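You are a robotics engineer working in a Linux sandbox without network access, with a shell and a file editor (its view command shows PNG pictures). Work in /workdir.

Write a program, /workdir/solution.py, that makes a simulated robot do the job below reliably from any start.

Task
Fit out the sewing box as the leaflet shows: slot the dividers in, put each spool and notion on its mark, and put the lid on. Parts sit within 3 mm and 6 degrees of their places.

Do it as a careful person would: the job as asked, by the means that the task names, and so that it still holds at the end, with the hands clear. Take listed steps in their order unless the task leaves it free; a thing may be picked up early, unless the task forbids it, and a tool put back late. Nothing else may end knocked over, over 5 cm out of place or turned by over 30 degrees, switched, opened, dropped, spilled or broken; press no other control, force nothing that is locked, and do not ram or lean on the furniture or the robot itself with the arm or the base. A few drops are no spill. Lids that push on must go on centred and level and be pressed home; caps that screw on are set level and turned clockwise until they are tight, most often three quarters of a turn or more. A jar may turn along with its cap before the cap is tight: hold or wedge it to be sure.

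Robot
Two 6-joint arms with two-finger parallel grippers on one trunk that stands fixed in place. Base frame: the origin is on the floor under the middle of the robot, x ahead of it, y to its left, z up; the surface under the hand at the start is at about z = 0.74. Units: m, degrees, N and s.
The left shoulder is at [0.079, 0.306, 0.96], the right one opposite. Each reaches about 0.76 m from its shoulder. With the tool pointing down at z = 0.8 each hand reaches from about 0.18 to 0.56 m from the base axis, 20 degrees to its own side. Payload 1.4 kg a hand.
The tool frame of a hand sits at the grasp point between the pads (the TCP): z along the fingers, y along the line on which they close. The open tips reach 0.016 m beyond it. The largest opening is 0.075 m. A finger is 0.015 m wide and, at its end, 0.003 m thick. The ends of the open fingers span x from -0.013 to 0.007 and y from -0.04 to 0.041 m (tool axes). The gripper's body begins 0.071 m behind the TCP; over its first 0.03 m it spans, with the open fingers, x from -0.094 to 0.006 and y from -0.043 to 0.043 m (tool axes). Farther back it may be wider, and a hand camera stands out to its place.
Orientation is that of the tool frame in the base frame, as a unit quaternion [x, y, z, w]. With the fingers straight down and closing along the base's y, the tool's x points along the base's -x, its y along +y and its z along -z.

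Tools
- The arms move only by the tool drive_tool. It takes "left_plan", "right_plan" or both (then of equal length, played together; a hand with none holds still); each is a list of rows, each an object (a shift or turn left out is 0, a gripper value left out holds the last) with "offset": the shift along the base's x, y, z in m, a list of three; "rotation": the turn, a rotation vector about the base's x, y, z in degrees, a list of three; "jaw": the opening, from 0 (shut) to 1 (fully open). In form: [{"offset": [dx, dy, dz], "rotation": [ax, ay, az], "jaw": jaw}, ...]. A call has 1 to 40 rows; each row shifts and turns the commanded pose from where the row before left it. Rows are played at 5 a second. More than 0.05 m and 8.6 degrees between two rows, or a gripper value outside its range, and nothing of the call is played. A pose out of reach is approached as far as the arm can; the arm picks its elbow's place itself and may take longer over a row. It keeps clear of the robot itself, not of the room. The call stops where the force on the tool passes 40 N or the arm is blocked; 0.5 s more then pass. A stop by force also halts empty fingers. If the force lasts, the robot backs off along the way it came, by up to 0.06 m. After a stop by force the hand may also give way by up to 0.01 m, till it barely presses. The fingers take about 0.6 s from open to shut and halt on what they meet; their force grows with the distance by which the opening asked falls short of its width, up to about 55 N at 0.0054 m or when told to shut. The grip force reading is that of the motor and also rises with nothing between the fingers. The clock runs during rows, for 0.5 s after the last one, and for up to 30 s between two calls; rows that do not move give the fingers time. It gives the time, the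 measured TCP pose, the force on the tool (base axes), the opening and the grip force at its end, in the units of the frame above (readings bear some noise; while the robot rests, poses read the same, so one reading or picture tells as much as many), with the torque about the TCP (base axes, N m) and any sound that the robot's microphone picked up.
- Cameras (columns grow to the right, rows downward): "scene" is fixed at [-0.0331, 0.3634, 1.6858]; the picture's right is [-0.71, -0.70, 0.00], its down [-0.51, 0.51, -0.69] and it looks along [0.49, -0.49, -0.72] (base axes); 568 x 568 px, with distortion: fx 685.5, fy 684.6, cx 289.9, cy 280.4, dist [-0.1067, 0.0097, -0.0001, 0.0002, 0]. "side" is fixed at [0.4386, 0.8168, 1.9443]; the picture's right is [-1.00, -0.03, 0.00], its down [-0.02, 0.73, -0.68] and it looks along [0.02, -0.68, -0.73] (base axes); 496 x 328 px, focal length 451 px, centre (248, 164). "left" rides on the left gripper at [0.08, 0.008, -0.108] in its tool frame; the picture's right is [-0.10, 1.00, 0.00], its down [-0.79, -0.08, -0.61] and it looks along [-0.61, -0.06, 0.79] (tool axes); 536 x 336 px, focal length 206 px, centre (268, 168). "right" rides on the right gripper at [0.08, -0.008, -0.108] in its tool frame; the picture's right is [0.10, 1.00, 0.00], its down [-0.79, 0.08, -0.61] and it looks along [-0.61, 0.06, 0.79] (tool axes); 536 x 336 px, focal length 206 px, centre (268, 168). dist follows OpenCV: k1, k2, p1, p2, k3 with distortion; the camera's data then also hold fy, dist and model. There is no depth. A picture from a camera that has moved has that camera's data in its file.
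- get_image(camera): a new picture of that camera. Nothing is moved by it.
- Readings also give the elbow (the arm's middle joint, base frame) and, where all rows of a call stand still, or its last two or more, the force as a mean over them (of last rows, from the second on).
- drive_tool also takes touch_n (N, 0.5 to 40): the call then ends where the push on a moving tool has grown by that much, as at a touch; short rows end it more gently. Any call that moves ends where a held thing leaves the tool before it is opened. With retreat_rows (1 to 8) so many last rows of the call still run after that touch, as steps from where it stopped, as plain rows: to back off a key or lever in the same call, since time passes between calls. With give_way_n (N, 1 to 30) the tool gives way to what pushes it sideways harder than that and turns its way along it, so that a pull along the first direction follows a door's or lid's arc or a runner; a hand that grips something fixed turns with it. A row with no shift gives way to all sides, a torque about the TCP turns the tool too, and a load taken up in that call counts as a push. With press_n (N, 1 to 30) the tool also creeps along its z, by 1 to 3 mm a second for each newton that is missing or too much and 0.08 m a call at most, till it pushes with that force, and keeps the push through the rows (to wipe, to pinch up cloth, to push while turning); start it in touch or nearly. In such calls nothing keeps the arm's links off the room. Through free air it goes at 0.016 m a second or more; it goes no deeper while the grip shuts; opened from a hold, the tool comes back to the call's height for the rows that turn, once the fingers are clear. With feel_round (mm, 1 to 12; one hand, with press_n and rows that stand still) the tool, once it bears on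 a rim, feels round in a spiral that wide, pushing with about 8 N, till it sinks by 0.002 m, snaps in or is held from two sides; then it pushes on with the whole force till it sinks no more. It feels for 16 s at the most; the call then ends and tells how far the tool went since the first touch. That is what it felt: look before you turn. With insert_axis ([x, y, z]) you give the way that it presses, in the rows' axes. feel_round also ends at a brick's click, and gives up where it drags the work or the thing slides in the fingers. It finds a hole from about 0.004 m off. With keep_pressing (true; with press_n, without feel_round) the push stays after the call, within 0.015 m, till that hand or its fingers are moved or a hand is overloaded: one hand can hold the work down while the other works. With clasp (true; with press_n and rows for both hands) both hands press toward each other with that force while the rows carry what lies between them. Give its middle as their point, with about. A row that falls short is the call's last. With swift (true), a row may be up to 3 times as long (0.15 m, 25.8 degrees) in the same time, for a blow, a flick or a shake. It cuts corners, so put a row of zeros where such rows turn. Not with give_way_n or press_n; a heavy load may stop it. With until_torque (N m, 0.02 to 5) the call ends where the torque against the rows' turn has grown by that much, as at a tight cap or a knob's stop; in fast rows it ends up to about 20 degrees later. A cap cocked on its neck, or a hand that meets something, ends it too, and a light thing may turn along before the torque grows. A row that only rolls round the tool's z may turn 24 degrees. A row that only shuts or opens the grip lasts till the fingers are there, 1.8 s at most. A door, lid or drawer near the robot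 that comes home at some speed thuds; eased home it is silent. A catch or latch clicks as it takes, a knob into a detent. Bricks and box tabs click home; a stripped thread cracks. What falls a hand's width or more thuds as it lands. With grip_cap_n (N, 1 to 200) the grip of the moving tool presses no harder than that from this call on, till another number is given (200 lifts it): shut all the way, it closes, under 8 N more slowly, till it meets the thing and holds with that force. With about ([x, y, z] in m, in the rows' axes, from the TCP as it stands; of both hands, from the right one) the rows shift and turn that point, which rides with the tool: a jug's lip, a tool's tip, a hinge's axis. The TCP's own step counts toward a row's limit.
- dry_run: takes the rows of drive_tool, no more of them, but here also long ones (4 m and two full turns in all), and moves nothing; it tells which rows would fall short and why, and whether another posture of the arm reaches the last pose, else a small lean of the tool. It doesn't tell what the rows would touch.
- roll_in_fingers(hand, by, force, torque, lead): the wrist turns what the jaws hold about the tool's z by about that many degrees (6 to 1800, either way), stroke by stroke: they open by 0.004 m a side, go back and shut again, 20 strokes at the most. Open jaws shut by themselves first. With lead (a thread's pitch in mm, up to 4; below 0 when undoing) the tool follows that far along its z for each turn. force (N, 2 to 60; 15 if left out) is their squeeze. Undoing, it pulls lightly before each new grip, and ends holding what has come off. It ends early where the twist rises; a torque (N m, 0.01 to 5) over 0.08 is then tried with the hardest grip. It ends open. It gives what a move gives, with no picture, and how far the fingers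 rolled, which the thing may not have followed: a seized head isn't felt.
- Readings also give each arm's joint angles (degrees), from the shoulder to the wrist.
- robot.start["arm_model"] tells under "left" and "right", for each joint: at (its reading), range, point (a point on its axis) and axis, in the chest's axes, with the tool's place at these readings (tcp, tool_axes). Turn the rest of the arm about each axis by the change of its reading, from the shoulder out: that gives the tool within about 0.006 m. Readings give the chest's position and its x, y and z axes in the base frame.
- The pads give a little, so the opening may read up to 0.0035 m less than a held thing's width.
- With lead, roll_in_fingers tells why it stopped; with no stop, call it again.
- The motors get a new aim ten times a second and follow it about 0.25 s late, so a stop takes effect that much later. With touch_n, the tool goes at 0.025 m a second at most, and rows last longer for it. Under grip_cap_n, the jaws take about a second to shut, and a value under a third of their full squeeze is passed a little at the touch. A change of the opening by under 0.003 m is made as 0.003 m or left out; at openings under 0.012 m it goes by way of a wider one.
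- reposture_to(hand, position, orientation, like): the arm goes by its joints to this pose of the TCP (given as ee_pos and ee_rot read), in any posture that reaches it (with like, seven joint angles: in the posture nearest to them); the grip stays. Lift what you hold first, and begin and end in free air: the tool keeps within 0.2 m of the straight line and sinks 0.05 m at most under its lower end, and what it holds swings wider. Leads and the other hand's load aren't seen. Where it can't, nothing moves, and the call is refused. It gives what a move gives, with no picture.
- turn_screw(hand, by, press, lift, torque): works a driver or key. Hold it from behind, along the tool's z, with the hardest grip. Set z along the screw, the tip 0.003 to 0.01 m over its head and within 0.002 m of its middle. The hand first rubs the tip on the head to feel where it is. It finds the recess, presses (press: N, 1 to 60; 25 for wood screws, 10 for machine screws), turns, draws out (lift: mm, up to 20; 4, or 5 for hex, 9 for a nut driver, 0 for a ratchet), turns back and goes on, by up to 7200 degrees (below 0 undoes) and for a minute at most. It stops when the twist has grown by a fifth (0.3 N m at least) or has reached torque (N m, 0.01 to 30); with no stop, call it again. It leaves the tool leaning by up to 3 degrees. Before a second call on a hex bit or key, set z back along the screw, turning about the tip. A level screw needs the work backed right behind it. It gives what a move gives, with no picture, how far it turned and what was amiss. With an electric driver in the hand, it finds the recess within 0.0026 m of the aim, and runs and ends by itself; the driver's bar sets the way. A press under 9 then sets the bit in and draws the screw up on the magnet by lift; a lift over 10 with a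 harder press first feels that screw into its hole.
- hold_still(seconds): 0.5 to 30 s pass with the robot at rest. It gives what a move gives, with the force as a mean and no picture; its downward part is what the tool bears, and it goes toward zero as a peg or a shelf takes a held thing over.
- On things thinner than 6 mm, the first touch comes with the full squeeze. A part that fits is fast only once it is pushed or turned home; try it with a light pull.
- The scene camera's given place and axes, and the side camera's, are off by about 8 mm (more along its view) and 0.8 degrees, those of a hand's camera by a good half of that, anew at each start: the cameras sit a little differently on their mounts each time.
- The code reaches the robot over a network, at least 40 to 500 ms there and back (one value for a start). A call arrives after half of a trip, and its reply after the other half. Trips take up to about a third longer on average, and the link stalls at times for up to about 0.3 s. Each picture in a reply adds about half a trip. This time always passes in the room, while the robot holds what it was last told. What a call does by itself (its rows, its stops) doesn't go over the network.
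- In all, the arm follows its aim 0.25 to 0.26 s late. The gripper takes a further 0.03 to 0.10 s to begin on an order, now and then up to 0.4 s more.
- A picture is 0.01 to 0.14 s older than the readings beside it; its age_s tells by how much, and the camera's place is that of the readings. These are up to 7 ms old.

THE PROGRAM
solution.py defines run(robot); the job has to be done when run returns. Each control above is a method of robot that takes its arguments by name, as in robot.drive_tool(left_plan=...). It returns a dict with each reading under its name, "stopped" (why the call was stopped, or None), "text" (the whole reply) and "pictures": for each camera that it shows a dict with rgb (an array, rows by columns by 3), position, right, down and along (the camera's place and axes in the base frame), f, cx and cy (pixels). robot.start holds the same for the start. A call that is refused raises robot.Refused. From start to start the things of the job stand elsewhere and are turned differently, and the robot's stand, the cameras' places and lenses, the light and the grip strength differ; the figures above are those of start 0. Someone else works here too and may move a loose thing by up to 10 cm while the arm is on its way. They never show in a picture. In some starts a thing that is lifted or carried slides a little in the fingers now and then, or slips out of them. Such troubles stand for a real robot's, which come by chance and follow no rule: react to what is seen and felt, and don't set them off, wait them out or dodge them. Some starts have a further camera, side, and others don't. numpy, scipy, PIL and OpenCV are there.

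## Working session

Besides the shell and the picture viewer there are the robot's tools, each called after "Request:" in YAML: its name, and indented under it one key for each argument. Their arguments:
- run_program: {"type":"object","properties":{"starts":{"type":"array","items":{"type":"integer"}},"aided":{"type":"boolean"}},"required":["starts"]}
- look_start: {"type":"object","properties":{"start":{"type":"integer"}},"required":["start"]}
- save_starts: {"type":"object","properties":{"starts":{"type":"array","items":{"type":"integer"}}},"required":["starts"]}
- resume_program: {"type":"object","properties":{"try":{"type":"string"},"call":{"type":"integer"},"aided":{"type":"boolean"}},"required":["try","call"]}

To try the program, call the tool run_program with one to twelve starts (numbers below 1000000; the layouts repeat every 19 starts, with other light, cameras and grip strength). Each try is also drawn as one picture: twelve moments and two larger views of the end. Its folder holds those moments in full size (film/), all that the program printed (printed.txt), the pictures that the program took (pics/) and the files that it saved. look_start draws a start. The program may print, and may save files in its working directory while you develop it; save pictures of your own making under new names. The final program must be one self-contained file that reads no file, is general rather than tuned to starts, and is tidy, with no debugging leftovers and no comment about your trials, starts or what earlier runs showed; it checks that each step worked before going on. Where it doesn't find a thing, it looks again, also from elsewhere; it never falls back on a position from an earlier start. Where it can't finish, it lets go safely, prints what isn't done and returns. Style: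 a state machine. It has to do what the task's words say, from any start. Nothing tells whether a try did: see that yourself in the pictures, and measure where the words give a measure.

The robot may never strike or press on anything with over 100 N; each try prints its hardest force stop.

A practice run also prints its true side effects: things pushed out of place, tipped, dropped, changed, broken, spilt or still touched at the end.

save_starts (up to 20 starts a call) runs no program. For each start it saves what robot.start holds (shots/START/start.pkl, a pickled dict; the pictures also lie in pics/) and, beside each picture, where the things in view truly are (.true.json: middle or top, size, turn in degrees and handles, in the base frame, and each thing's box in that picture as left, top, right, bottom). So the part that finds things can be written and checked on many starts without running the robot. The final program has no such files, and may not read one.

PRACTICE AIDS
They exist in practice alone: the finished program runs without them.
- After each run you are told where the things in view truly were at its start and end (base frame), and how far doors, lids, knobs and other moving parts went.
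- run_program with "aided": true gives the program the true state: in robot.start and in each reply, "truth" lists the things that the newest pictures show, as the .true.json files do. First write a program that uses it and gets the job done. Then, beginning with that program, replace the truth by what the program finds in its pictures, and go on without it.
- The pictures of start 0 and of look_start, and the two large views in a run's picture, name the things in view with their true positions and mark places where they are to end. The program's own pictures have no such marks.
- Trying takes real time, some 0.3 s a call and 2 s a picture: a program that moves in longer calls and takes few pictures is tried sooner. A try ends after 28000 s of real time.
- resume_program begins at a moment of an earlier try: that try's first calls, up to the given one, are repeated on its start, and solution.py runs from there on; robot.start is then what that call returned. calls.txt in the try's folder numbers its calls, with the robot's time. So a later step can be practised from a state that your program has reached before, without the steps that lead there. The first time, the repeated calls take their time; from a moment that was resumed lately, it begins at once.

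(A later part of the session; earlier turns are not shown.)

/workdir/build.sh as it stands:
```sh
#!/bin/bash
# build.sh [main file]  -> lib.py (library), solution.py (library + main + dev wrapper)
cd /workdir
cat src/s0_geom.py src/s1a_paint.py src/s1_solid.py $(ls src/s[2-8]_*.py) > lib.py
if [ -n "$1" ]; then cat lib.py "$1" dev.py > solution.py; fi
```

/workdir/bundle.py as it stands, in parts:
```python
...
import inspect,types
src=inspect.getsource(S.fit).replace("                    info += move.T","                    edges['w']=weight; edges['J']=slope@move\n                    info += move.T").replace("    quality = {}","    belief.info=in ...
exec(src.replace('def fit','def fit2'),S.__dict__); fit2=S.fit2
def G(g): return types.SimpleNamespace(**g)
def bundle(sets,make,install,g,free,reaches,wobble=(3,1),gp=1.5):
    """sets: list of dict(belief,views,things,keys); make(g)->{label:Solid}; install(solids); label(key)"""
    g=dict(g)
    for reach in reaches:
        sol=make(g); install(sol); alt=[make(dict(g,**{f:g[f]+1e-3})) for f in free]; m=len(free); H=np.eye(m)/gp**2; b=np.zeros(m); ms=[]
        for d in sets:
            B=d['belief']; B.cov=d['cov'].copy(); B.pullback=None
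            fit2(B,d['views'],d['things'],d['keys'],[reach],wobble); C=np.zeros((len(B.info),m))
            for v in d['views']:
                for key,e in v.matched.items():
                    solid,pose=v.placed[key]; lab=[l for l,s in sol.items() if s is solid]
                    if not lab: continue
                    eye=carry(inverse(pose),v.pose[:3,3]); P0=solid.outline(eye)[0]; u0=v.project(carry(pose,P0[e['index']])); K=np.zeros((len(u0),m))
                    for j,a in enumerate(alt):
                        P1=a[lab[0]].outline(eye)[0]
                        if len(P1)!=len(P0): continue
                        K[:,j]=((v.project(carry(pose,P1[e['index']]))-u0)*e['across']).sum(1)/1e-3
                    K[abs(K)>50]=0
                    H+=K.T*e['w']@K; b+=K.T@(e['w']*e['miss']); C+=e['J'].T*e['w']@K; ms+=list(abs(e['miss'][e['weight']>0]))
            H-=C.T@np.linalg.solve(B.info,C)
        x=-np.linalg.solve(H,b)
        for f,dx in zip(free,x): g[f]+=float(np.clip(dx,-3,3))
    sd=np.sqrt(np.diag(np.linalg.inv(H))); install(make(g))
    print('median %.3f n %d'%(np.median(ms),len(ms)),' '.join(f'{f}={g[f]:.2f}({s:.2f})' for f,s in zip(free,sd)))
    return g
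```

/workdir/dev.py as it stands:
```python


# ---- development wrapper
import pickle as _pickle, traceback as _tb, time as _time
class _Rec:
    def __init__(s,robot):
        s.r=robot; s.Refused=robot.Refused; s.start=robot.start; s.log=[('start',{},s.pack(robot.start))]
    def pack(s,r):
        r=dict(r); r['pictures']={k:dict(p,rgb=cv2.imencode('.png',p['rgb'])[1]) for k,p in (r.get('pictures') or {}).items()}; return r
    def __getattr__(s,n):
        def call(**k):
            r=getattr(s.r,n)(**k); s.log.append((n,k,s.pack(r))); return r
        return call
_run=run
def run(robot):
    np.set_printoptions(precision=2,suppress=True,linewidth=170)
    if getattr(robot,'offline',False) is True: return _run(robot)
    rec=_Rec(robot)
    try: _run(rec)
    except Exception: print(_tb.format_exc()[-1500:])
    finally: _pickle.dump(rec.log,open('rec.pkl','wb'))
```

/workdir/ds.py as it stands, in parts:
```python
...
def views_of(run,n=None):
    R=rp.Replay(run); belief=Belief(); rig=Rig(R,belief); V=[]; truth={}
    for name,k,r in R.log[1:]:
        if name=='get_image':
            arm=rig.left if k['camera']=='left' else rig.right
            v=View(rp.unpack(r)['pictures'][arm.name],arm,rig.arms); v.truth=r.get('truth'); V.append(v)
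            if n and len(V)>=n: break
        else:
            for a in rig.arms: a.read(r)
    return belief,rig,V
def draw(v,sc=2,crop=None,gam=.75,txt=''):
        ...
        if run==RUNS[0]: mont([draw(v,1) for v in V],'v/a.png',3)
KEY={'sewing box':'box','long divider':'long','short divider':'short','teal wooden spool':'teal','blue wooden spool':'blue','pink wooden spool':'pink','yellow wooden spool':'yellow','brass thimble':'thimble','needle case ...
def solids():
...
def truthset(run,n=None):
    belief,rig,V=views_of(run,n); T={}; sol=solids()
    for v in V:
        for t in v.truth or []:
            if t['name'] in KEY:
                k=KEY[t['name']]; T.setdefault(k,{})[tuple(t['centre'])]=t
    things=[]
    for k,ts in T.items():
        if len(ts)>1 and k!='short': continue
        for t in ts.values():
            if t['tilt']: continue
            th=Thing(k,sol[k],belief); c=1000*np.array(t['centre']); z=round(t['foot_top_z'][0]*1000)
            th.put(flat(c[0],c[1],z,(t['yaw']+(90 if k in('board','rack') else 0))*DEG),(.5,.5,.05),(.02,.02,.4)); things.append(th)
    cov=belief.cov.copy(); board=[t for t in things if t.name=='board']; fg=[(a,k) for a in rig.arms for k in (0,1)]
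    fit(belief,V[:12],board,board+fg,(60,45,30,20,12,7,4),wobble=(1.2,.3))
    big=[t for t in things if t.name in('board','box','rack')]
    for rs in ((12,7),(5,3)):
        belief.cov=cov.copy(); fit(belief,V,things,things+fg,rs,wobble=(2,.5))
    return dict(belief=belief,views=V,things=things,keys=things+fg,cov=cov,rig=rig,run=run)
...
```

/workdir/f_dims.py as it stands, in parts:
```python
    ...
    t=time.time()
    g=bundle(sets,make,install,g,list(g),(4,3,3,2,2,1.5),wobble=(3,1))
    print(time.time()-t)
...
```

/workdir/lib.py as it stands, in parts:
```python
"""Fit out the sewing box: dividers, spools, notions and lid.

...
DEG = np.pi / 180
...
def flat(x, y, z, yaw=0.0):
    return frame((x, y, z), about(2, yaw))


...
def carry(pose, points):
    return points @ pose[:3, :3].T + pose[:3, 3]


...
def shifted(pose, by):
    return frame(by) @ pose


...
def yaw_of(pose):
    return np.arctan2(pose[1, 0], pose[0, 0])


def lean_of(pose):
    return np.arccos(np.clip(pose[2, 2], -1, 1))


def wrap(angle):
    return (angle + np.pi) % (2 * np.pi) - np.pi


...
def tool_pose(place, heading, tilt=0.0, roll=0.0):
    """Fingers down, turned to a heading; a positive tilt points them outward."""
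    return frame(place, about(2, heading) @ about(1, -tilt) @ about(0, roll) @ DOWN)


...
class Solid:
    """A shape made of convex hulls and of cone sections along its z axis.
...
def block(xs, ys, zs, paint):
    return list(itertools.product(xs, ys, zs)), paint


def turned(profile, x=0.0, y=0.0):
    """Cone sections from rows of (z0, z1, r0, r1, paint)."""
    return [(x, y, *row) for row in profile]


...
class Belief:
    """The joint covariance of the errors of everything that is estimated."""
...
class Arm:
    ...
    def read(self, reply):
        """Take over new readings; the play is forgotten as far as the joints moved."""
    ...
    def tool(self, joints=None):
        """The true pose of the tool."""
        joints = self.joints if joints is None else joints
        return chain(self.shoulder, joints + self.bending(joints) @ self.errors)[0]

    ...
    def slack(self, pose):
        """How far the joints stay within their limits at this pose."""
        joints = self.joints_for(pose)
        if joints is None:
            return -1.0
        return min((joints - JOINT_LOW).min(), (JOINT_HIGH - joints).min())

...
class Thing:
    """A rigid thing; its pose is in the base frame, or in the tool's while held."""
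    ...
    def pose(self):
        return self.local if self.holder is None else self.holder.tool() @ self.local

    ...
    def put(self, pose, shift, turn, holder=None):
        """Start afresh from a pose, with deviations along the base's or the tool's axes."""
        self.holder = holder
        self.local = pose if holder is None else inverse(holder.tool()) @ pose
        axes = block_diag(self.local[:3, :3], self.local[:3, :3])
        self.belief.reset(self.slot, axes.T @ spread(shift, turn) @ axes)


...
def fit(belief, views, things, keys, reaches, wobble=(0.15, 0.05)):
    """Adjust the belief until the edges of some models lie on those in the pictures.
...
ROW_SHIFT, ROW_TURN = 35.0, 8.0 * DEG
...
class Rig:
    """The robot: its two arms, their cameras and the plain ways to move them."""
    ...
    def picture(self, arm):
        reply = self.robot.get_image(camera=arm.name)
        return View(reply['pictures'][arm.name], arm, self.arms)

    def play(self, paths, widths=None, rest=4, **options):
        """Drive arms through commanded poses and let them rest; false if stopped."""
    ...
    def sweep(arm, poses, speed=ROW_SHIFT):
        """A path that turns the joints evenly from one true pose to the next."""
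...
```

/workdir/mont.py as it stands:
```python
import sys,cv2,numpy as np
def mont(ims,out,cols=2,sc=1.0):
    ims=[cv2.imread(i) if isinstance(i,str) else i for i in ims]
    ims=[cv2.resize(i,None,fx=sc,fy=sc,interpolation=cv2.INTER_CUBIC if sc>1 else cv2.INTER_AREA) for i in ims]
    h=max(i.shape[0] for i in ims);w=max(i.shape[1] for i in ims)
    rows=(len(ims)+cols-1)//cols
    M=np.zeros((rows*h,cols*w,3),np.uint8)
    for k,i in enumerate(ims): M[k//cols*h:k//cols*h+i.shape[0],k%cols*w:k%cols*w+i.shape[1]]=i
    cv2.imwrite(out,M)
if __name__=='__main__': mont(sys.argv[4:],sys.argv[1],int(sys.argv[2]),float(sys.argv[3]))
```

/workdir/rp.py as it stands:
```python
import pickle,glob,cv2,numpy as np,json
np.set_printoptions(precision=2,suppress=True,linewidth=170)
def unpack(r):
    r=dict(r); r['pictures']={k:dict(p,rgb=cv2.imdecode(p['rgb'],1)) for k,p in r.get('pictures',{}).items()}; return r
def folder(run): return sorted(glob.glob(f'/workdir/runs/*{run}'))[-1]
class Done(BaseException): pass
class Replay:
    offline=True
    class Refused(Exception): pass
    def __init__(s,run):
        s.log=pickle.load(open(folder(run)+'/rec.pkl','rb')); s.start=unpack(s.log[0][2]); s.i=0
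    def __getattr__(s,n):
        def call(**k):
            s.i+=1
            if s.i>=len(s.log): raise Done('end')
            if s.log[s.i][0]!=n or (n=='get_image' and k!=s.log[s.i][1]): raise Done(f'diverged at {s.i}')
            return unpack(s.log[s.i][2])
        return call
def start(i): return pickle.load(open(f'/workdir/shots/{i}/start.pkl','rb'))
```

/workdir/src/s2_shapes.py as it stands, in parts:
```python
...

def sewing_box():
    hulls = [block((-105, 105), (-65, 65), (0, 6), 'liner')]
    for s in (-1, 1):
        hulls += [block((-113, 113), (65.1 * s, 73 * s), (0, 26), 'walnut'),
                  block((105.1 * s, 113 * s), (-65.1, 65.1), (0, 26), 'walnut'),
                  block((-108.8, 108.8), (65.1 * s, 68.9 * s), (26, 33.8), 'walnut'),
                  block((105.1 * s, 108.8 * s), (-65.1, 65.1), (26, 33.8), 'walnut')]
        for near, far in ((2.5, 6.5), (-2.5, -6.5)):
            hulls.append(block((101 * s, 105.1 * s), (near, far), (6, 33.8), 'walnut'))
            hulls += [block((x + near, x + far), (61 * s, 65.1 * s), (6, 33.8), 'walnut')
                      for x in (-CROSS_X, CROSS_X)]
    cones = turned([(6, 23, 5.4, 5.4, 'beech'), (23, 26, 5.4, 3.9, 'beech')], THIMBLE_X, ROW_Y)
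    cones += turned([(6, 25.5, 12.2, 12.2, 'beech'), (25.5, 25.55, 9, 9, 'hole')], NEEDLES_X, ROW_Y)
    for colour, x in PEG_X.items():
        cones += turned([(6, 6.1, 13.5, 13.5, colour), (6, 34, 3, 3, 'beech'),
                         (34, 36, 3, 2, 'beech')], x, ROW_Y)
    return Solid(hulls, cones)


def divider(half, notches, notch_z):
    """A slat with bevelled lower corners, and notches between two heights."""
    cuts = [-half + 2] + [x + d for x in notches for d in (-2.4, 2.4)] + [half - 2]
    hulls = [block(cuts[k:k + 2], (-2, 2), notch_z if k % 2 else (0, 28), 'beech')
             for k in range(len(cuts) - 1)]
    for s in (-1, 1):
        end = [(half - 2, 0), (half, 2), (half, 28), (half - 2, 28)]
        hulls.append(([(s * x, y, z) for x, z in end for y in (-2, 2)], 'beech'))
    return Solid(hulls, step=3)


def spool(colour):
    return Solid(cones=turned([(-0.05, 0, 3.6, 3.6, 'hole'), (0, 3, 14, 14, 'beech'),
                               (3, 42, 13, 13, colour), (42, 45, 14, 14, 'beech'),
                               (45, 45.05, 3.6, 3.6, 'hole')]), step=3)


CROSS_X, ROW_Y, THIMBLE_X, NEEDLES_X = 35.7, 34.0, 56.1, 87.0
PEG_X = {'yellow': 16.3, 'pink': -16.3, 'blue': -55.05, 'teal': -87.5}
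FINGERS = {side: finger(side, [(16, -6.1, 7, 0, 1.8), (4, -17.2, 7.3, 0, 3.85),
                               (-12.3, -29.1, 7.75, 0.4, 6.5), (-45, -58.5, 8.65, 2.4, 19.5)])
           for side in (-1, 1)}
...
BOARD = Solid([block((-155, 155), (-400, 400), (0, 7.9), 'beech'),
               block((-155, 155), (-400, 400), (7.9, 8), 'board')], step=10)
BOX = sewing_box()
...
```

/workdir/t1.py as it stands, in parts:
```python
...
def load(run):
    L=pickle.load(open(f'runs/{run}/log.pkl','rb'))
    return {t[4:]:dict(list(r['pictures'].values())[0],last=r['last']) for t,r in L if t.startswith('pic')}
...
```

```bash
cd /workdir && export OMP_NUM_THREADS=1 OPENBLAS_NUM_THREADS=1 && python - <<'E'
s=open('bundle.py').read().replace("belief.info=info\\n","belief.info=info; belief.pull=pull\\n"); open('bundle.py','w').write(s)
s=open('f_intr.py').read()
s=s.replace("        H-=C.T@np.linalg.solve(B.info,C)\n","        d['G']=np.linalg.solve(B.info,C); H-=C.T@d['G']; b-=d['G'].T@B.pull\n")
s=s.replace("    x=-np.linalg.solve(H,b)\n","    x=-np.linalg.solve(H,b)\n    for d in sets:\n        for v,w in zip(d['views'],(-d['G']@x)[len(d['cov']):].reshape(-1,6)): v.wobble=v.wobble+w\n")
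s=s.replace("round(v,2)","round(float(v),2)")
s+="pickle.dump((g,INT),open(f'v/g{gam}.pkl','wb'))\n"
open('f_intr.py','w').write(s)
E
(timeout 400 python f_intr.py 2.2 > v/o1.txt 2>&1 &  timeout 400 python f_intr.py 1.0 > v/o2.txt 2>&1; wait); cat v/o1.txt v/o2.txt
```

```text
2.2 median 0.351 {'fs': 0.09, 'asp': -0.45, 'cx': -0.01, 'cy': 0.75, 'k1': 0.02}
2.2 median 0.283 {'fs': 0.09, 'asp': -0.51, 'cx': -0.01, 'cy': 0.8, 'k1': 0.02}
2.2 median 0.274 {'fs': 0.08, 'asp': -0.54, 'cx': 0.01, 'cy': 0.81, 'k1': 0.02}
2.2 median 0.249 {'fs': 0.11, 'asp': -0.6, 'cx': 0.01, 'cy': 0.93, 'k1': 0.02}
2.2 median 0.245 {'fs': 0.13, 'asp': -0.65, 'cx': -0.02, 'cy': 1.02, 'k1': 0.02}
2.2 median 0.228 {'fs': 0.14, 'asp': -0.68, 'cx': -0.04, 'cy': 1.07, 'k1': 0.02}
ix=105.25 iy=65.05 fl=6.13 sh=25.58 lx=108.80 ly=68.81 top=33.62 r0=2.66 r1=6.20 rd=3.84 rt=33.47 cx=35.77 th1=23.24 th2=26.02 tr=5.42 tr2=3.37 tx=56.13 ry=34.05 nh=25.55 nr=12.25 nri=9.00 nx=87.12 p0=16.30 p1=-55.12 p2=-87.60 mr=13.60 ph=36.06 pr=2.97 kh=12.80 Lh=35.07 Px=100.12 Py=60.29 k0=36.73 ks=7.70 k1=44.56 kr=11.25 k2=55.59 kt=1.30 dn=2.75 dt=1.97 dcx=35.69 dz1=13.40 dz2=14.74 sb=4.00 sf=3.04 sR=14.50 sr=13.42 n1=20.65 nr1=7.48 n2=31.94 nr2=8.18 n3=46.30 nr3=8.17 m1=0.60 mr1=9.36 m2=20.74 mr2=9.20 mr3=7.34 m3=23.10 mr4=6.03 i1=33.52 ir1=18.38 i2=43.08 ir2=19.46 ir3=16.37 a1=18.24 ar=18.63 c1=12.94 cr1=22.65 cr2=19.59 cr3=22.85 cr4=21.88 cr5=16.90 c2=44.87
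1.0 median 0.405 {'fs': 0.11, 'asp': -0.49, 'cx': -0.01, 'cy': 0.86, 'k1': 0.01}
1.0 median 0.311 {'fs': 0.11, 'asp': -0.57, 'cx': 0.0, 'cy': 0.96, 'k1': 0.01}
1.0 median 0.301 {'fs': 0.12, 'asp': -0.63, 'cx': 0.01, 'cy': 1.06, 'k1': 0.0}
1.0 median 0.276 {'fs': 0.14, 'asp': -0.69, 'cx': -0.01, 'cy': 1.19, 'k1': 0.01}
1.0 median 0.271 {'fs': 0.16, 'asp': -0.74, 'cx': -0.03, 'cy': 1.31, 'k1': 0.01}
1.0 median 0.254 {'fs': 0.18, 'asp': -0.79, 'cx': -0.07, 'cy': 1.4, 'k1': 0.01}
ix=105.35 iy=65.14 fl=6.18 sh=25.32 lx=108.78 ly=68.78 top=33.25 r0=2.67 r1=6.15 rd=3.62 rt=33.22 cx=35.78 th1=22.87 th2=26.11 tr=5.28 tr2=3.66 tx=56.18 ry=34.19 nh=25.44 nr=12.39 nri=8.67 nx=87.28 p0=16.31 p1=-55.14 p2=-87.65 mr=13.30 ph=36.28 pr=2.95 kh=12.76 Lh=34.88 Px=100.31 Py=60.16 k0=37.00 ks=7.22 k1=44.94 kr=11.42 k2=55.61 kt=4.97 dn=2.97 dt=2.10 dcx=35.64 dz1=13.50 dz2=15.18 sb=3.50 sf=3.01 sR=14.59 sr=13.30 n1=20.30 nr1=7.21 n2=32.10 nr2=8.14 n3=46.19 nr3=8.12 m1=1.40 mr1=9.07 m2=20.60 mr2=8.70 mr3=7.19 m3=22.80 mr4=5.97 i1=33.42 ir1=18.26 i2=43.05 ir2=19.62 ir3=16.21 a1=18.15 ar=18.88 c1=12.94 cr1=22.78 cr2=19.21 cr3=22.59 cr4=21.85 cr5=16.81 c2=44.73
```

```bash
cd /workdir && export OMP_NUM_THREADS=1 OPENBLAS_NUM_THREADS=1 && sed -e "s/    x=-np.linalg.solve(H,b)/    for j,k in enumerate(INT): H[len(free)+j,len(free)+j]+=1e9*(k not in sys.argv[2:])\n    x=-np.linalg.solve(H,b)/" -e "s#v/g{gam}.pkl#v/g{len(sys.argv)}.pkl#" -e "s/(4,3,3,2,2,1.5)/(4,3,3,2,2,1.5)/" f_intr.py > f_intr2.py
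(timeout 400 python f_intr2.py 2.2 > v/o1.txt 2>&1 &  timeout 400 python f_intr2.py 2.2 cy > v/o2.txt 2>&1; wait); cat v/o1.txt v/o2.txt
```

```text
2.2 median 0.351 {'fs': 0.0, 'asp': -0.0, 'cx': 0.0, 'cy': -0.0, 'k1': 0.0}
2.2 median 0.286 {'fs': 0.0, 'asp': -0.0, 'cx': 0.0, 'cy': -0.0, 'k1': 0.0}
2.2 median 0.276 {'fs': 0.0, 'asp': -0.0, 'cx': 0.0, 'cy': -0.0, 'k1': 0.0}
2.2 median 0.252 {'fs': 0.0, 'asp': -0.0, 'cx': 0.0, 'cy': -0.0, 'k1': 0.0}
2.2 median 0.249 {'fs': 0.0, 'asp': -0.0, 'cx': -0.0, 'cy': -0.0, 'k1': 0.0}
2.2 median 0.232 {'fs': 0.0, 'asp': -0.0, 'cx': -0.0, 'cy': -0.0, 'k1': 0.0}
ix=105.26 iy=65.07 fl=6.10 sh=25.41 lx=108.79 ly=68.83 top=33.40 r0=2.66 r1=6.20 rd=3.83 rt=33.24 cx=35.77 th1=23.08 th2=25.85 tr=5.41 tr2=3.37 tx=56.14 ry=34.05 nh=25.39 nr=12.25 nri=9.00 nx=87.14 p0=16.30 p1=-55.13 p2=-87.61 mr=13.60 ph=35.81 pr=2.97 kh=12.86 Lh=34.80 Px=100.12 Py=60.30 k0=36.51 ks=7.73 k1=44.47 kr=11.47 k2=55.24 kt=1.16 dn=2.76 dt=1.96 dcx=35.71 dz1=13.50 dz2=14.83 sb=4.02 sf=3.04 sR=14.50 sr=13.43 n1=20.73 nr1=7.39 n2=31.92 nr2=8.17 n3=46.14 nr3=8.16 m1=0.47 mr1=9.27 m2=20.75 mr2=9.21 mr3=7.34 m3=23.09 mr4=6.02 i1=33.34 ir1=18.35 i2=42.81 ir2=19.45 ir3=16.37 a1=18.22 ar=18.58 c1=13.01 cr1=22.57 cr2=19.61 cr3=22.86 cr4=21.86 cr5=16.78 c2=44.79
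2.2 median 0.351 {'fs': -0.0, 'asp': -0.0, 'cx': 0.0, 'cy': -0.16, 'k1': 0.0}
2.2 median 0.286 {'fs': -0.0, 'asp': -0.0, 'cx': 0.0, 'cy': -0.2, 'k1': 0.0}
2.2 median 0.276 {'fs': -0.0, 'asp': -0.0, 'cx': 0.0, 'cy': -0.24, 'k1': 0.0}
2.2 median 0.252 {'fs': -0.0, 'asp': -0.0, 'cx': 0.0, 'cy': -0.24, 'k1': 0.0}
2.2 median 0.249 {'fs': -0.0, 'asp': -0.0, 'cx': -0.0, 'cy': -0.25, 'k1': 0.0}
2.2 median 0.232 {'fs': -0.0, 'asp': -0.0, 'cx': -0.0, 'cy': -0.24, 'k1': 0.0}
ix=105.25 iy=65.06 fl=6.11 sh=25.41 lx=108.79 ly=68.82 top=33.39 r0=2.67 r1=6.20 rd=3.83 rt=33.24 cx=35.77 th1=23.09 th2=25.85 tr=5.42 tr2=3.36 tx=56.13 ry=34.05 nh=25.39 nr=12.25 nri=9.00 nx=87.14 p0=16.30 p1=-55.13 p2=-87.61 mr=13.60 ph=35.81 pr=2.97 kh=12.87 Lh=34.78 Px=100.12 Py=60.29 k0=36.18 ks=7.72 k1=44.33 kr=11.32 k2=55.17 kt=1.13 dn=2.76 dt=1.97 dcx=35.71 dz1=13.50 dz2=14.83 sb=4.02 sf=3.04 sR=14.50 sr=13.44 n1=20.74 nr1=7.39 n2=31.93 nr2=8.18 n3=46.14 nr3=8.17 m1=0.45 mr1=9.27 m2=20.75 mr2=9.22 mr3=7.34 m3=23.09 mr4=6.02 i1=33.34 ir1=18.35 i2=42.81 ir2=19.46 ir3=16.37 a1=18.19 ar=18.58 c1=13.02 cr1=22.57 cr2=19.63 cr3=22.85 cr4=21.86 cr5=16.78 c2=44.78
```

```bash
cd /workdir && export OMP_NUM_THREADS=1 OPENBLAS_NUM_THREADS=1 && python - <<'E'
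s=open('src/s2_shapes.py').read()
a=s.index('def sewing_box'); b=s.index('FINGERS =')
s=s[:a]+'''def sewing_box():
    hulls = [block((-105, 105), (-65, 65), (0, FLOOR), 'liner')]
    for s in (-1, 1):
        hulls += [block((-113, 113), (65.1 * s, 73 * s), (0, SHOULDER), 'walnut'),
                  block((105.1 * s, 113 * s), (-65.1, 65.1), (0, SHOULDER), 'walnut'),
                  block((-108.8, 108.8), (65.1 * s, 68.8 * s), (SHOULDER, LIP), 'walnut'),
                  block((105.1 * s, 108.8 * s), (-65.1, 65.1), (SHOULDER, LIP), 'walnut')]
        for near, far in ((2.65, 6.2), (-2.65, -6.2)):
            hulls.append(block((101.3 * s, 105.1 * s), (near, far), (FLOOR, LIP), 'walnut'))
            hulls += [block((x + near, x + far), (61.2 * s, 65.1 * s), (FLOOR, LIP), 'walnut')
                      for x in (-CROSS_X, CROSS_X)]
    cones = turned([(FLOOR, 23.1, 5.4, 5.4, 'beech'), (23.1, 25.9, 5.4, 3.4, 'beech')],
                   THIMBLE_X, ROW_Y)
    cones += turned([(FLOOR, 25.5, 12.25, 12.25, 'beech'), (25.5, 25.55, 9, 9, 'hole')],
                    NEEDLES_X, ROW_Y)
    for colour, x in PEG_X.items():
        cones += turned([(FLOOR, FLOOR + 0.1, 13.6, 13.6, colour), (FLOOR, 34, 3, 3, 'beech'),
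                         (34, 36, 3, 2, 'beech')], x, ROW_Y)
    return Solid(hulls, cones)


def divider(half, notches, notch_z):
    """A slat with bevelled lower corners, of which only `notch_z` is left at the notches."""
    cuts = [-half + 2] + [x + d for x in notches for d in (-2.7, 2.7)] + [half - 2]
    hulls = [block(cuts[k:k + 2], (-2, 2), notch_z if k % 2 else (0, 28), 'beech')
             for k in range(len(cuts) - 1)]
    for s in (-1, 1):
        end = [(half - 2, 0), (half, 2), (half, 28), (half - 2, 28)]
        hulls.append(([(s * x, y, z) for x, z in end for y in (-2, 2)], 'beech'))
    return Solid(hulls, step=3)


def spool(colour):
    return Solid(cones=turned([(-0.05, 0, 4, 4, 'hole'), (0, 3, 14.4, 14.4, 'beech'),
                               (3, 42, 13.4, 13.4, colour), (42, 45, 14.4, 14.4, 'beech'),
                               (45, 45.05, 4, 4, 'hole')]), step=3)


FLOOR, SHOULDER, LIP = 6.0, 25.5, 33.5
CROSS_X, ROW_Y, THIMBLE_X, NEEDLES_X = 35.7, 34.0, 56.1, 87.1
PEG_X = {'yellow': 16.3, 'pink': -16.3, 'blue': -55.1, 'teal': -87.6}
'''+s[b:]
a=s.index('LID = ')
s=s[:a]+'''LID = Solid([block((-113, 113), (-73, 73), (0, 34.9), 'walnut'),
             block((-100.2, 100.2), (-60.2, 60.2), (34.9, 35), 'patch')],
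            turned([(35, 39.5, 7.5, 7.5, 'brass'), (36.5, 44.5, 4, 11, 'brass'),
                    (44.5, 53, 11, 11, 'brass'), (53, 57, 11, 4, 'brass')]), step=5)
LONG_DIVIDER = divider(104.5, (-CROSS_X, CROSS_X), (0, 13.6))
SHORT_DIVIDER = divider(64.5, (0,), (14.6, 28))
NEEDLE_CASE = Solid(cones=turned([(0, 20.8, 7.5, 7.5, 'purple'), (20.8, 32, 8.2, 8.2, 'white'),
                                  (32, 46.4, 8.2, 8.2, 'purple')]), step=2.5)
THIMBLE = Solid(cones=turned([(0, 20.8, 9.2, 7.4, 'brass'), (20.8, 23.3, 7.4, 6, 'brass')]), step=2.5)
TIN = Solid(cones=turned([(0, 33.4, 18.4, 18.4, 'green'), (33.4, 42.9, 19.5, 19.5, 'steel'),
                          (42.9, 42.95, 16.4, 16.4, 'green')]), step=3)
TAPE = Solid(cones=turned([(0, 18.4, 18.7, 18.7, 'tape')]), step=3)
CUSHION = Solid(cones=turned([(0, 13, 22.7, 22.7, 'beech'), (13, 20, 19.7, 22.9, 'red'),
                              (20, 30, 22.9, 21.8, 'red'), (30, 37, 21.8, 16.8, 'red'),
                              (37, 43, 16.8, 5, 'red')]), step=3)
'''
open('src/s2_shapes.py','w').write(s)
E
./build.sh; cat > x_box.py <<'E'
def run(robot):
    belief=Belief(); rig=Rig(robot,belief); V=[]
    R=[(300,-380,950,0,8,75),(380,-330,900,50,15,0),(460,-450,930,-15,25,75),(460,-150,930,0,25,0),(380,-200,900,-55,15,75)]
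    for x,y,z,h,t,w in R:
        arm=rig.right; rig.play({arm:rig.sweep(arm,[tool_pose((x,y,z),h*DEG,t*DEG)])},{arm:w},rest=5); V.append(rig.picture(arm))
    tr={}
    for e in robot.log:
        for t in e[2].get('truth') or []: tr[t['name']]=t
    things=[]
    for n,sol,dy in (('green project board',BOARD,90),('sewing box',BOX,0)):
        t=tr[n]; th=Thing(n,sol,belief); c=1000*np.array(t['centre']); th.put(flat(c[0],c[1],round(1000*t['foot_top_z'][0]),(t['yaw']+dy)*DEG),(.5,.5,.05),(.02,.02,.4)); things.append(th)
    board,box=things; fg=[(arm,0),(arm,1)]
    print(fit(belief,V,things,[board]+fg,(60,45,30,20,12,7),(1.2,.3)).values()); print(fit(belief,V,things,things+fg,(7,4,2),(1.2,.3)).values())
    def go(T,w=None,speed=ROW_SHIFT,rest=5):
        ok=rig.play({arm:rig.sweep(arm,[T],speed)},None if w is None else {arm:w},rest=rest); print(ok,arm.tool()[:3,3]-T[:3,3],arm.force,arm.width,rig.reply['right_grip_force'])
    def look():
        v=rig.picture(arm); print(fit(belief,[v],things,things+fg,(12,8,5,3,2),(1.2,.3)).values())
    B=box.pose(); cands=[carry(B,np.array([sx*109.,sy*36,18])) for sx in (-1,1) for sy in (-1,1)]
    p=min(cands,key=lambda p:np.linalg.norm((p-arm.shoulder)[:2])); h=wrap(2*(yaw_of(B)+np.pi/2))/2
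    T=tool_pose(p,h,25*DEG); print(p,h/DEG,arm.slack(T)/DEG)
    go(shifted(T,(-20,0,70)),30); look(); go(shifted(T,(0,0,40))); look(); go(T,speed=15); look()
    rig.play({arm:[]},{arm:0},rest=6); print(arm.width,arm.force)
    box.put(box.pose(),1,1,arm)
    go(shifted(T,(0,0,40)),speed=15); look(); print('box',box.pose()[:3,3],lean_of(box.pose())/DEG)
    go(shifted(T,(-150,0,40)),speed=20); look(); print('box',box.pose()[:3,3],lean_of(box.pose())/DEG)
    go(shifted(T,(-150,0,0)),speed=15); rig.play({arm:[]},{arm:30},rest=6); go(shifted(T,(-150,0,100))); rig.picture(arm)
E
./build.sh x_box.py; grep -A16 -m1 '^0' v/all.txt | cut -c1-150; head -c 1500 v/all.txt
```

```text
--- 0 ['scene', 'right', 'left', 'side'] [0.3036, 0.3866, 0.9672] [0.3003, -0.2574, 0.97] [-0.0001, 0.0001, 0.9601] [-0.0331  0.3634  1.6858] (568, 568, 3) (336, 536, 3) 206.4
   sewing box               [0.622, -0.313, 0.766] [0.226, 0.146, 0.036] 93.0 0 [0.748, 0.784] 
   long divider             [0.638, -0.04, 0.766] [0.209, 0.004, 0.028] 0.0 0 [0.752, 0.78] 
   short divider            [0.638, 0.002, 0.766] [0.129, 0.004, 0.028] 0.0 0 [0.752, 0.78] 
   short divider            [0.638, 0.044, 0.766] [0.129, 0.004, 0.028] 0.0 0 [0.752, 0.78] 
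   teal wooden spool        [0.452, -0.135, 0.77] [0.028, 0.028, 0.045] 177.0 0 [0.748, 0.793] 
   blue wooden spool        [0.414, -0.019, 0.754] [0.028, 0.028, 0.045] 90.0 90 [0.735, 0.773] 
   pink wooden spool        [0.515, 0.059, 0.77] [0.028, 0.028, 0.045] -110.0 0 [0.748, 0.793] 
   yellow wooden spool      [0.328, -0.293, 0.762] [0.028, 0.028, 0.045] 59.0 0 [0.74, 0.785] 
   brass thimble            [0.498, -0.097, 0.76] [0.018, 0.018, 0.024] -151.0 0 [0.748, 0.772] 
   needle case              [0.408, -0.144, 0.763] [0.017, 0.017, 0.047] 60.0 0 [0.74, 0.787] 
   red pincushion           [0.424, 0.06, 0.765] [0.047, 0.047, 0.042] 82.0 13 [0.738, 0.792] 
   rolled measuring tape    [0.435, -0.303, 0.755] [0.038, 0.038, 0.019] -90.0 19 [0.74, 0.77] 
   safety pin tin           [0.477, -0.492, 0.769] [0.04, 0.04, 0.043] 65.0 0 [0.748, 0.791] 
   sewing box lid           [0.633, -0.528, 0.776] [0.226, 0.146, 0.057] 0.0 0 [0.748, 0
```

Request:
run_program:
  starts: [0]
  aided: true

```text
start 0: the program ran to its end; ended at 53 s after 25 calls; force stops 0; side effects: none; picture: runs/010_start0/film.png
truly, at the start (base frame, m): sewing box middle [0.622, -0.313, 0.766], turned 93.0 degrees; long divider middle [0.638, -0.04, 0.766], turned 0.0 degrees; short divider middle [0.638, 0.002, 0.766], turned 0.0 degrees; short divider middle [0.638, 0.044, 0.766], turned 0.0 degrees; teal wooden spool middle [0.452, -0.135, 0.77], turned 177.0 degrees; blue wooden spool middle [0.414, -0.019, 0.754], turned 90.0 degrees; pink wooden spool middle [0.515, 0.059, 0.77], turned -110.0 degrees; yellow wooden spool middle [0.328, -0.293, 0.762], turned 59.0 degrees; brass thimble middle [0.498, -0.097, 0.76], turned -151.0 degrees; needle case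 middle [0.408, -0.144, 0.763], turned 60.0 degrees; red pincushion middle [0.424, 0.06, 0.765], turned 82.0 degrees; rolled measuring tape middle [0.435, -0.303, 0.755], turned -90.0 degrees; safety pin tin middle [0.477, -0.492, 0.769], turned 65.0 degrees; sewing box lid middle [0.633, -0.528, 0.776], turned 0.0 degrees; caddy middle [0.51, 0.556, 0.771], turned -90.0 degrees; green project board middle [0.598, -0.228, 0.744], turned -90.0 degrees
truly, at the end (base frame, m): sewing box middle [0.475, -0.313, 0.766], turned 97.0 degrees; long divider middle [0.638, -0.04, 0.766], turned 0.0 degrees; short divider middle [0.638, 0.002, 0.766], turned 0.0 degrees; short divider middle [0.638, 0.044, 0.766], turned 0.0 degrees; teal wooden spool middle [0.452, -0.135, 0.77], turned 177.0 degrees; blue wooden spool middle [0.414, -0.019, 0.754], turned 90.0 degrees; pink wooden spool middle [0.515, 0.059, 0.77], turned -110.0 degrees; yellow wooden spool middle [0.328, -0.293, 0.762], turned 59.0 degrees; brass thimble middle [0.498, -0.097, 0.76], turned -151.0 degrees; needle case middle [0.408, -0.144, 0.763], turned 60.0 degrees; red pincushion middle [0.424, 0.06, 0.765], turned 82.0 degrees; rolled measuring tape middle [0.382, -0.307, 0.749], turned -90.0 degrees; safety pin tin middle [0.477, -0.492, 0.769], turned 65.0 degrees; sewing box lid middle [0.633, -0.528, 0.776], turned 0.0 degrees; green project board middle [0.598, -0.228, 0.744], turned -90.0 degrees; divider holder middle [0.638, 0.002, 0.754], turned -90.0 degrees
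dict_values([(np.float64(1636.6835865102553), np.float64(0.48796564860964314)), (np.float64(206.71883228287547), np.float64(0.8780959112476087)), (np.float64(226.2765810155091), np.float64(0.8602345379847384))])
dict_values([(np.float64(1708.1702046400555), np.float64(0.6630806609399345)), (np.float64(1843.8092779092376), np.float64(0.6505043722275368)), (np.float64(210.12676016909126), np.float64(0.9304225619006221)), (np.float64(226.7294097859788), np.float64(0.7484416677469166))])
[ 577.65 -205.96  765.97] 3.4034356954107876 43.35433875906829
True [-0.3  -0.82  2.52] [-0.6  0.5  0.4] 30.200000000000003 0.0
dict_values([(np.float64(162.0), np.float64(0.6666666666666666)), (np.float64(860.925854409879), np.float64(0.40049662939873354)), (np.float64(61.7777101513407), np.float64(0.8839024730091329)), (np.float64(61.104126821553024), np.float64(0.8497243258198692))])
True [-1.99 -1.56  1.57] [-1.2  0.3  0.2] 30.200000000000003 0.2
dict_values([(np.float64(129.0), np.float64(0.6511627906976745)), (np.float64(723.1345271506434), np.float64(0.3812157645142442)), (np.float64(62.55423927706726), np.float64(0.8415653690569678)), (np.float64(61.978528197909085), np.float64(0.8799176064901094))])
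True [ 2.13 -0.14 19.78] [-2.1  0.   7.8] 30.200000000000003 0.1
dict_values([(np.float64(105.0), np.float64(0.5619047619047619)), (np.float64(523.0955354694354), np.float64(0.32125726068435834)), (np.float64(58.59528156643743), np.float64(0.8909789604130612)), (np.float64(62.23617464700357), np.float64(0.8652272089481261))])
3.4 [-3.6 -0.2  8. ]
True [ -0.27   0.6  -11.27] [ 0.4 -0.1 -1.7] 3.4 54.8
dict_values([(np.float64(111.0), np.float64(0.7027027027027027)), (np.float64(538.9527049912235), np.float64(0.4072639252986001)), (np.float64(54.85064465116959), np.float64(0.7909107397777286)), (np.float64(55.50899392461152), np.float64(0.649840948036708))])
box [ 611.01 -312.48  750.71] 2.5099413263312127
True [ 3.    4.08 -4.06] [ 1.9  0.  -3.1] 3.4 55.3
dict_values([(np.float64(344.75179830460314), np.float64(0.5743085248128185)), (np.float64(549.7745539176589), np.float64(0.4317172734365158)), (np.float64(56.05667149272212), np.float64(0.7974960331755505)), (np.float64(54.32412938614347), np.float64(0.6545584702650202))])
box [ 465.99 -307.83  755.64] 2.1025890339724724
True [ 1.23  3.45 24.72] [-7.  -1.4 18.5] 3.4 54.6
True [-2.59  0.63 -3.12] [-0.1 -0.4  0.8] 30.200000000000003 0.0
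```

```bash
cd /workdir && export OMP_NUM_THREADS=1 OPENBLAS_NUM_THREADS=1 && cat > rerun.py <<'E'
"""replay solution.py offline on a recorded run, collecting the views"""
import sys,rp,types,numpy as np
def rerun(run,path='solution.py',hook=None):
    M=types.ModuleType('sol'); exec(compile(open(path).read(),path,'exec'),M.__dict__); V=[]
    p0=M.Rig.picture
    def pic(s,a): v=p0(s,a); V.append(v); return v
    M.Rig.picture=pic
    if hook: hook(M)
    try: M.run(rp.Replay(run))
    except rp.Done as e: print('replay:',e)
    return M,V
E
python - <<'E' | tail -1
from rerun import *; from ds import draw,mont
M,V=rerun('010_start0'); mont([draw(v,2,(100,0,436,240)) for v in V[5:9]],'v/a.png',2)
E
```

```text
True [149.31   3.83  -7.89] [-0.1 -0.4  0.8] 30.200000000000003 0.0
```

View /workdir/v/a.png

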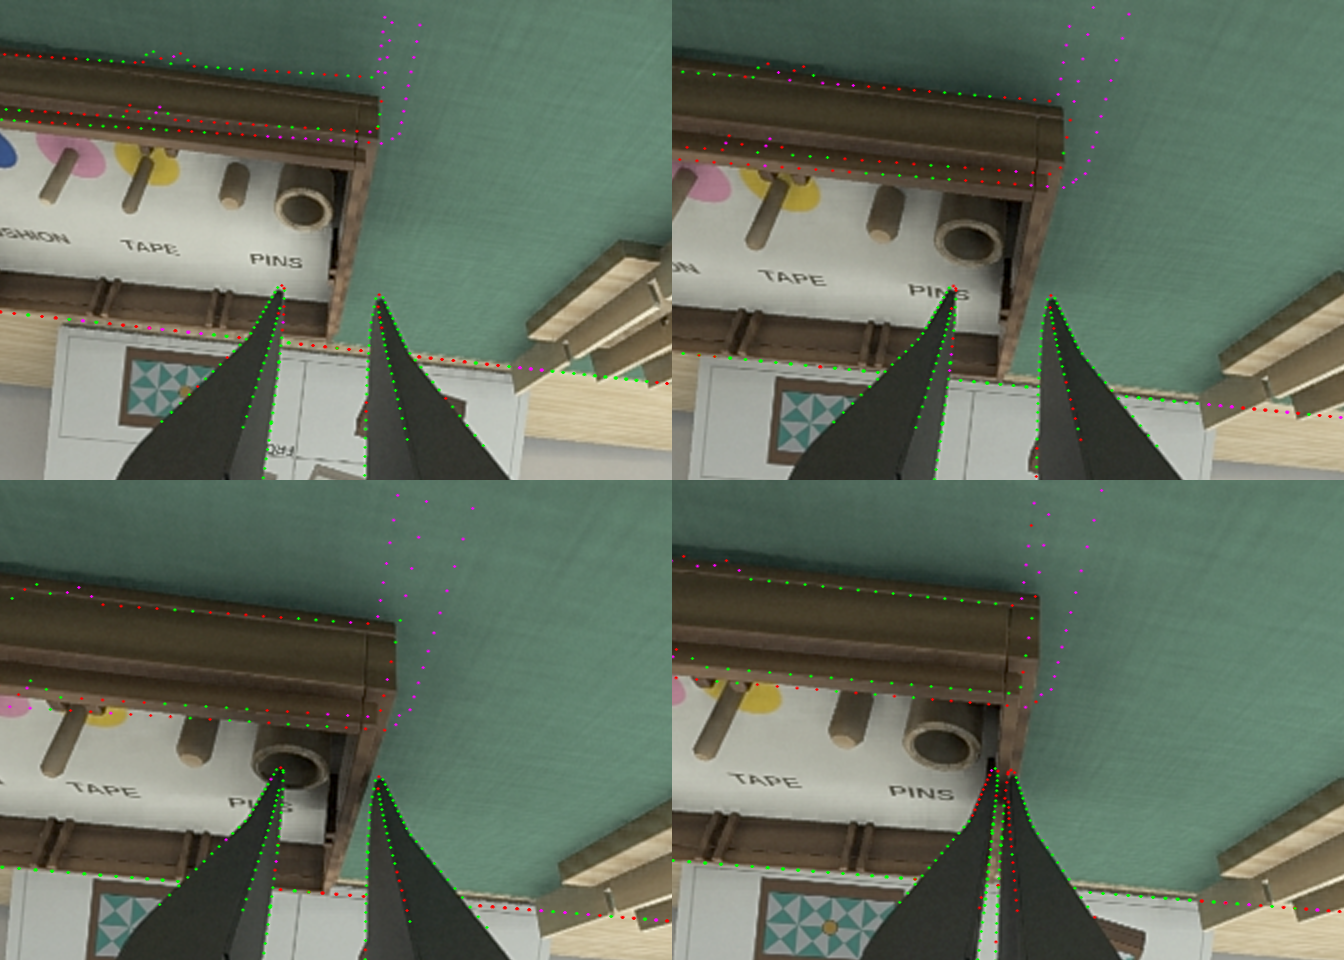

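```bash
cd /workdir && export OMP_NUM_THREADS=1 OPENBLAS_NUM_THREADS=1 && python - <<'E'
s=open('rp.py').read()
s=s.replace("s.log=pickle.load(open(folder(run)+'/rec.pkl','rb')); s.start=unpack(s.log[0][2]); s.i=0","s.all=pickle.load(open(folder(run)+'/rec.pkl','rb')); s.start=unpack(s.all[0][2]); s.i=0\n    @property\n    def log(s): return s.all[:s.i+1]")
s=s.replace("s.i>=len(s.log)","s.i>=len(s.all)").replace("s.log[s.i]","s.all[s.i]")
open('rp.py','w').write(s)
s=open('ds.py').read().replace("R.log[1:]","R.all[1:]"); open('ds.py','w').write(s)
E
python - <<'E' | tail -1
from rerun import *; from ds import draw,mont
M,V=rerun('010_start0'); mont([draw(v,2,(100,0,436,240)) for v in V[5:9]],'v/a.png',2)
E
```

```text
True [-2.59  0.63 -3.12] [-0.1 -0.4  0.8] 30.200000000000003 0.0
```

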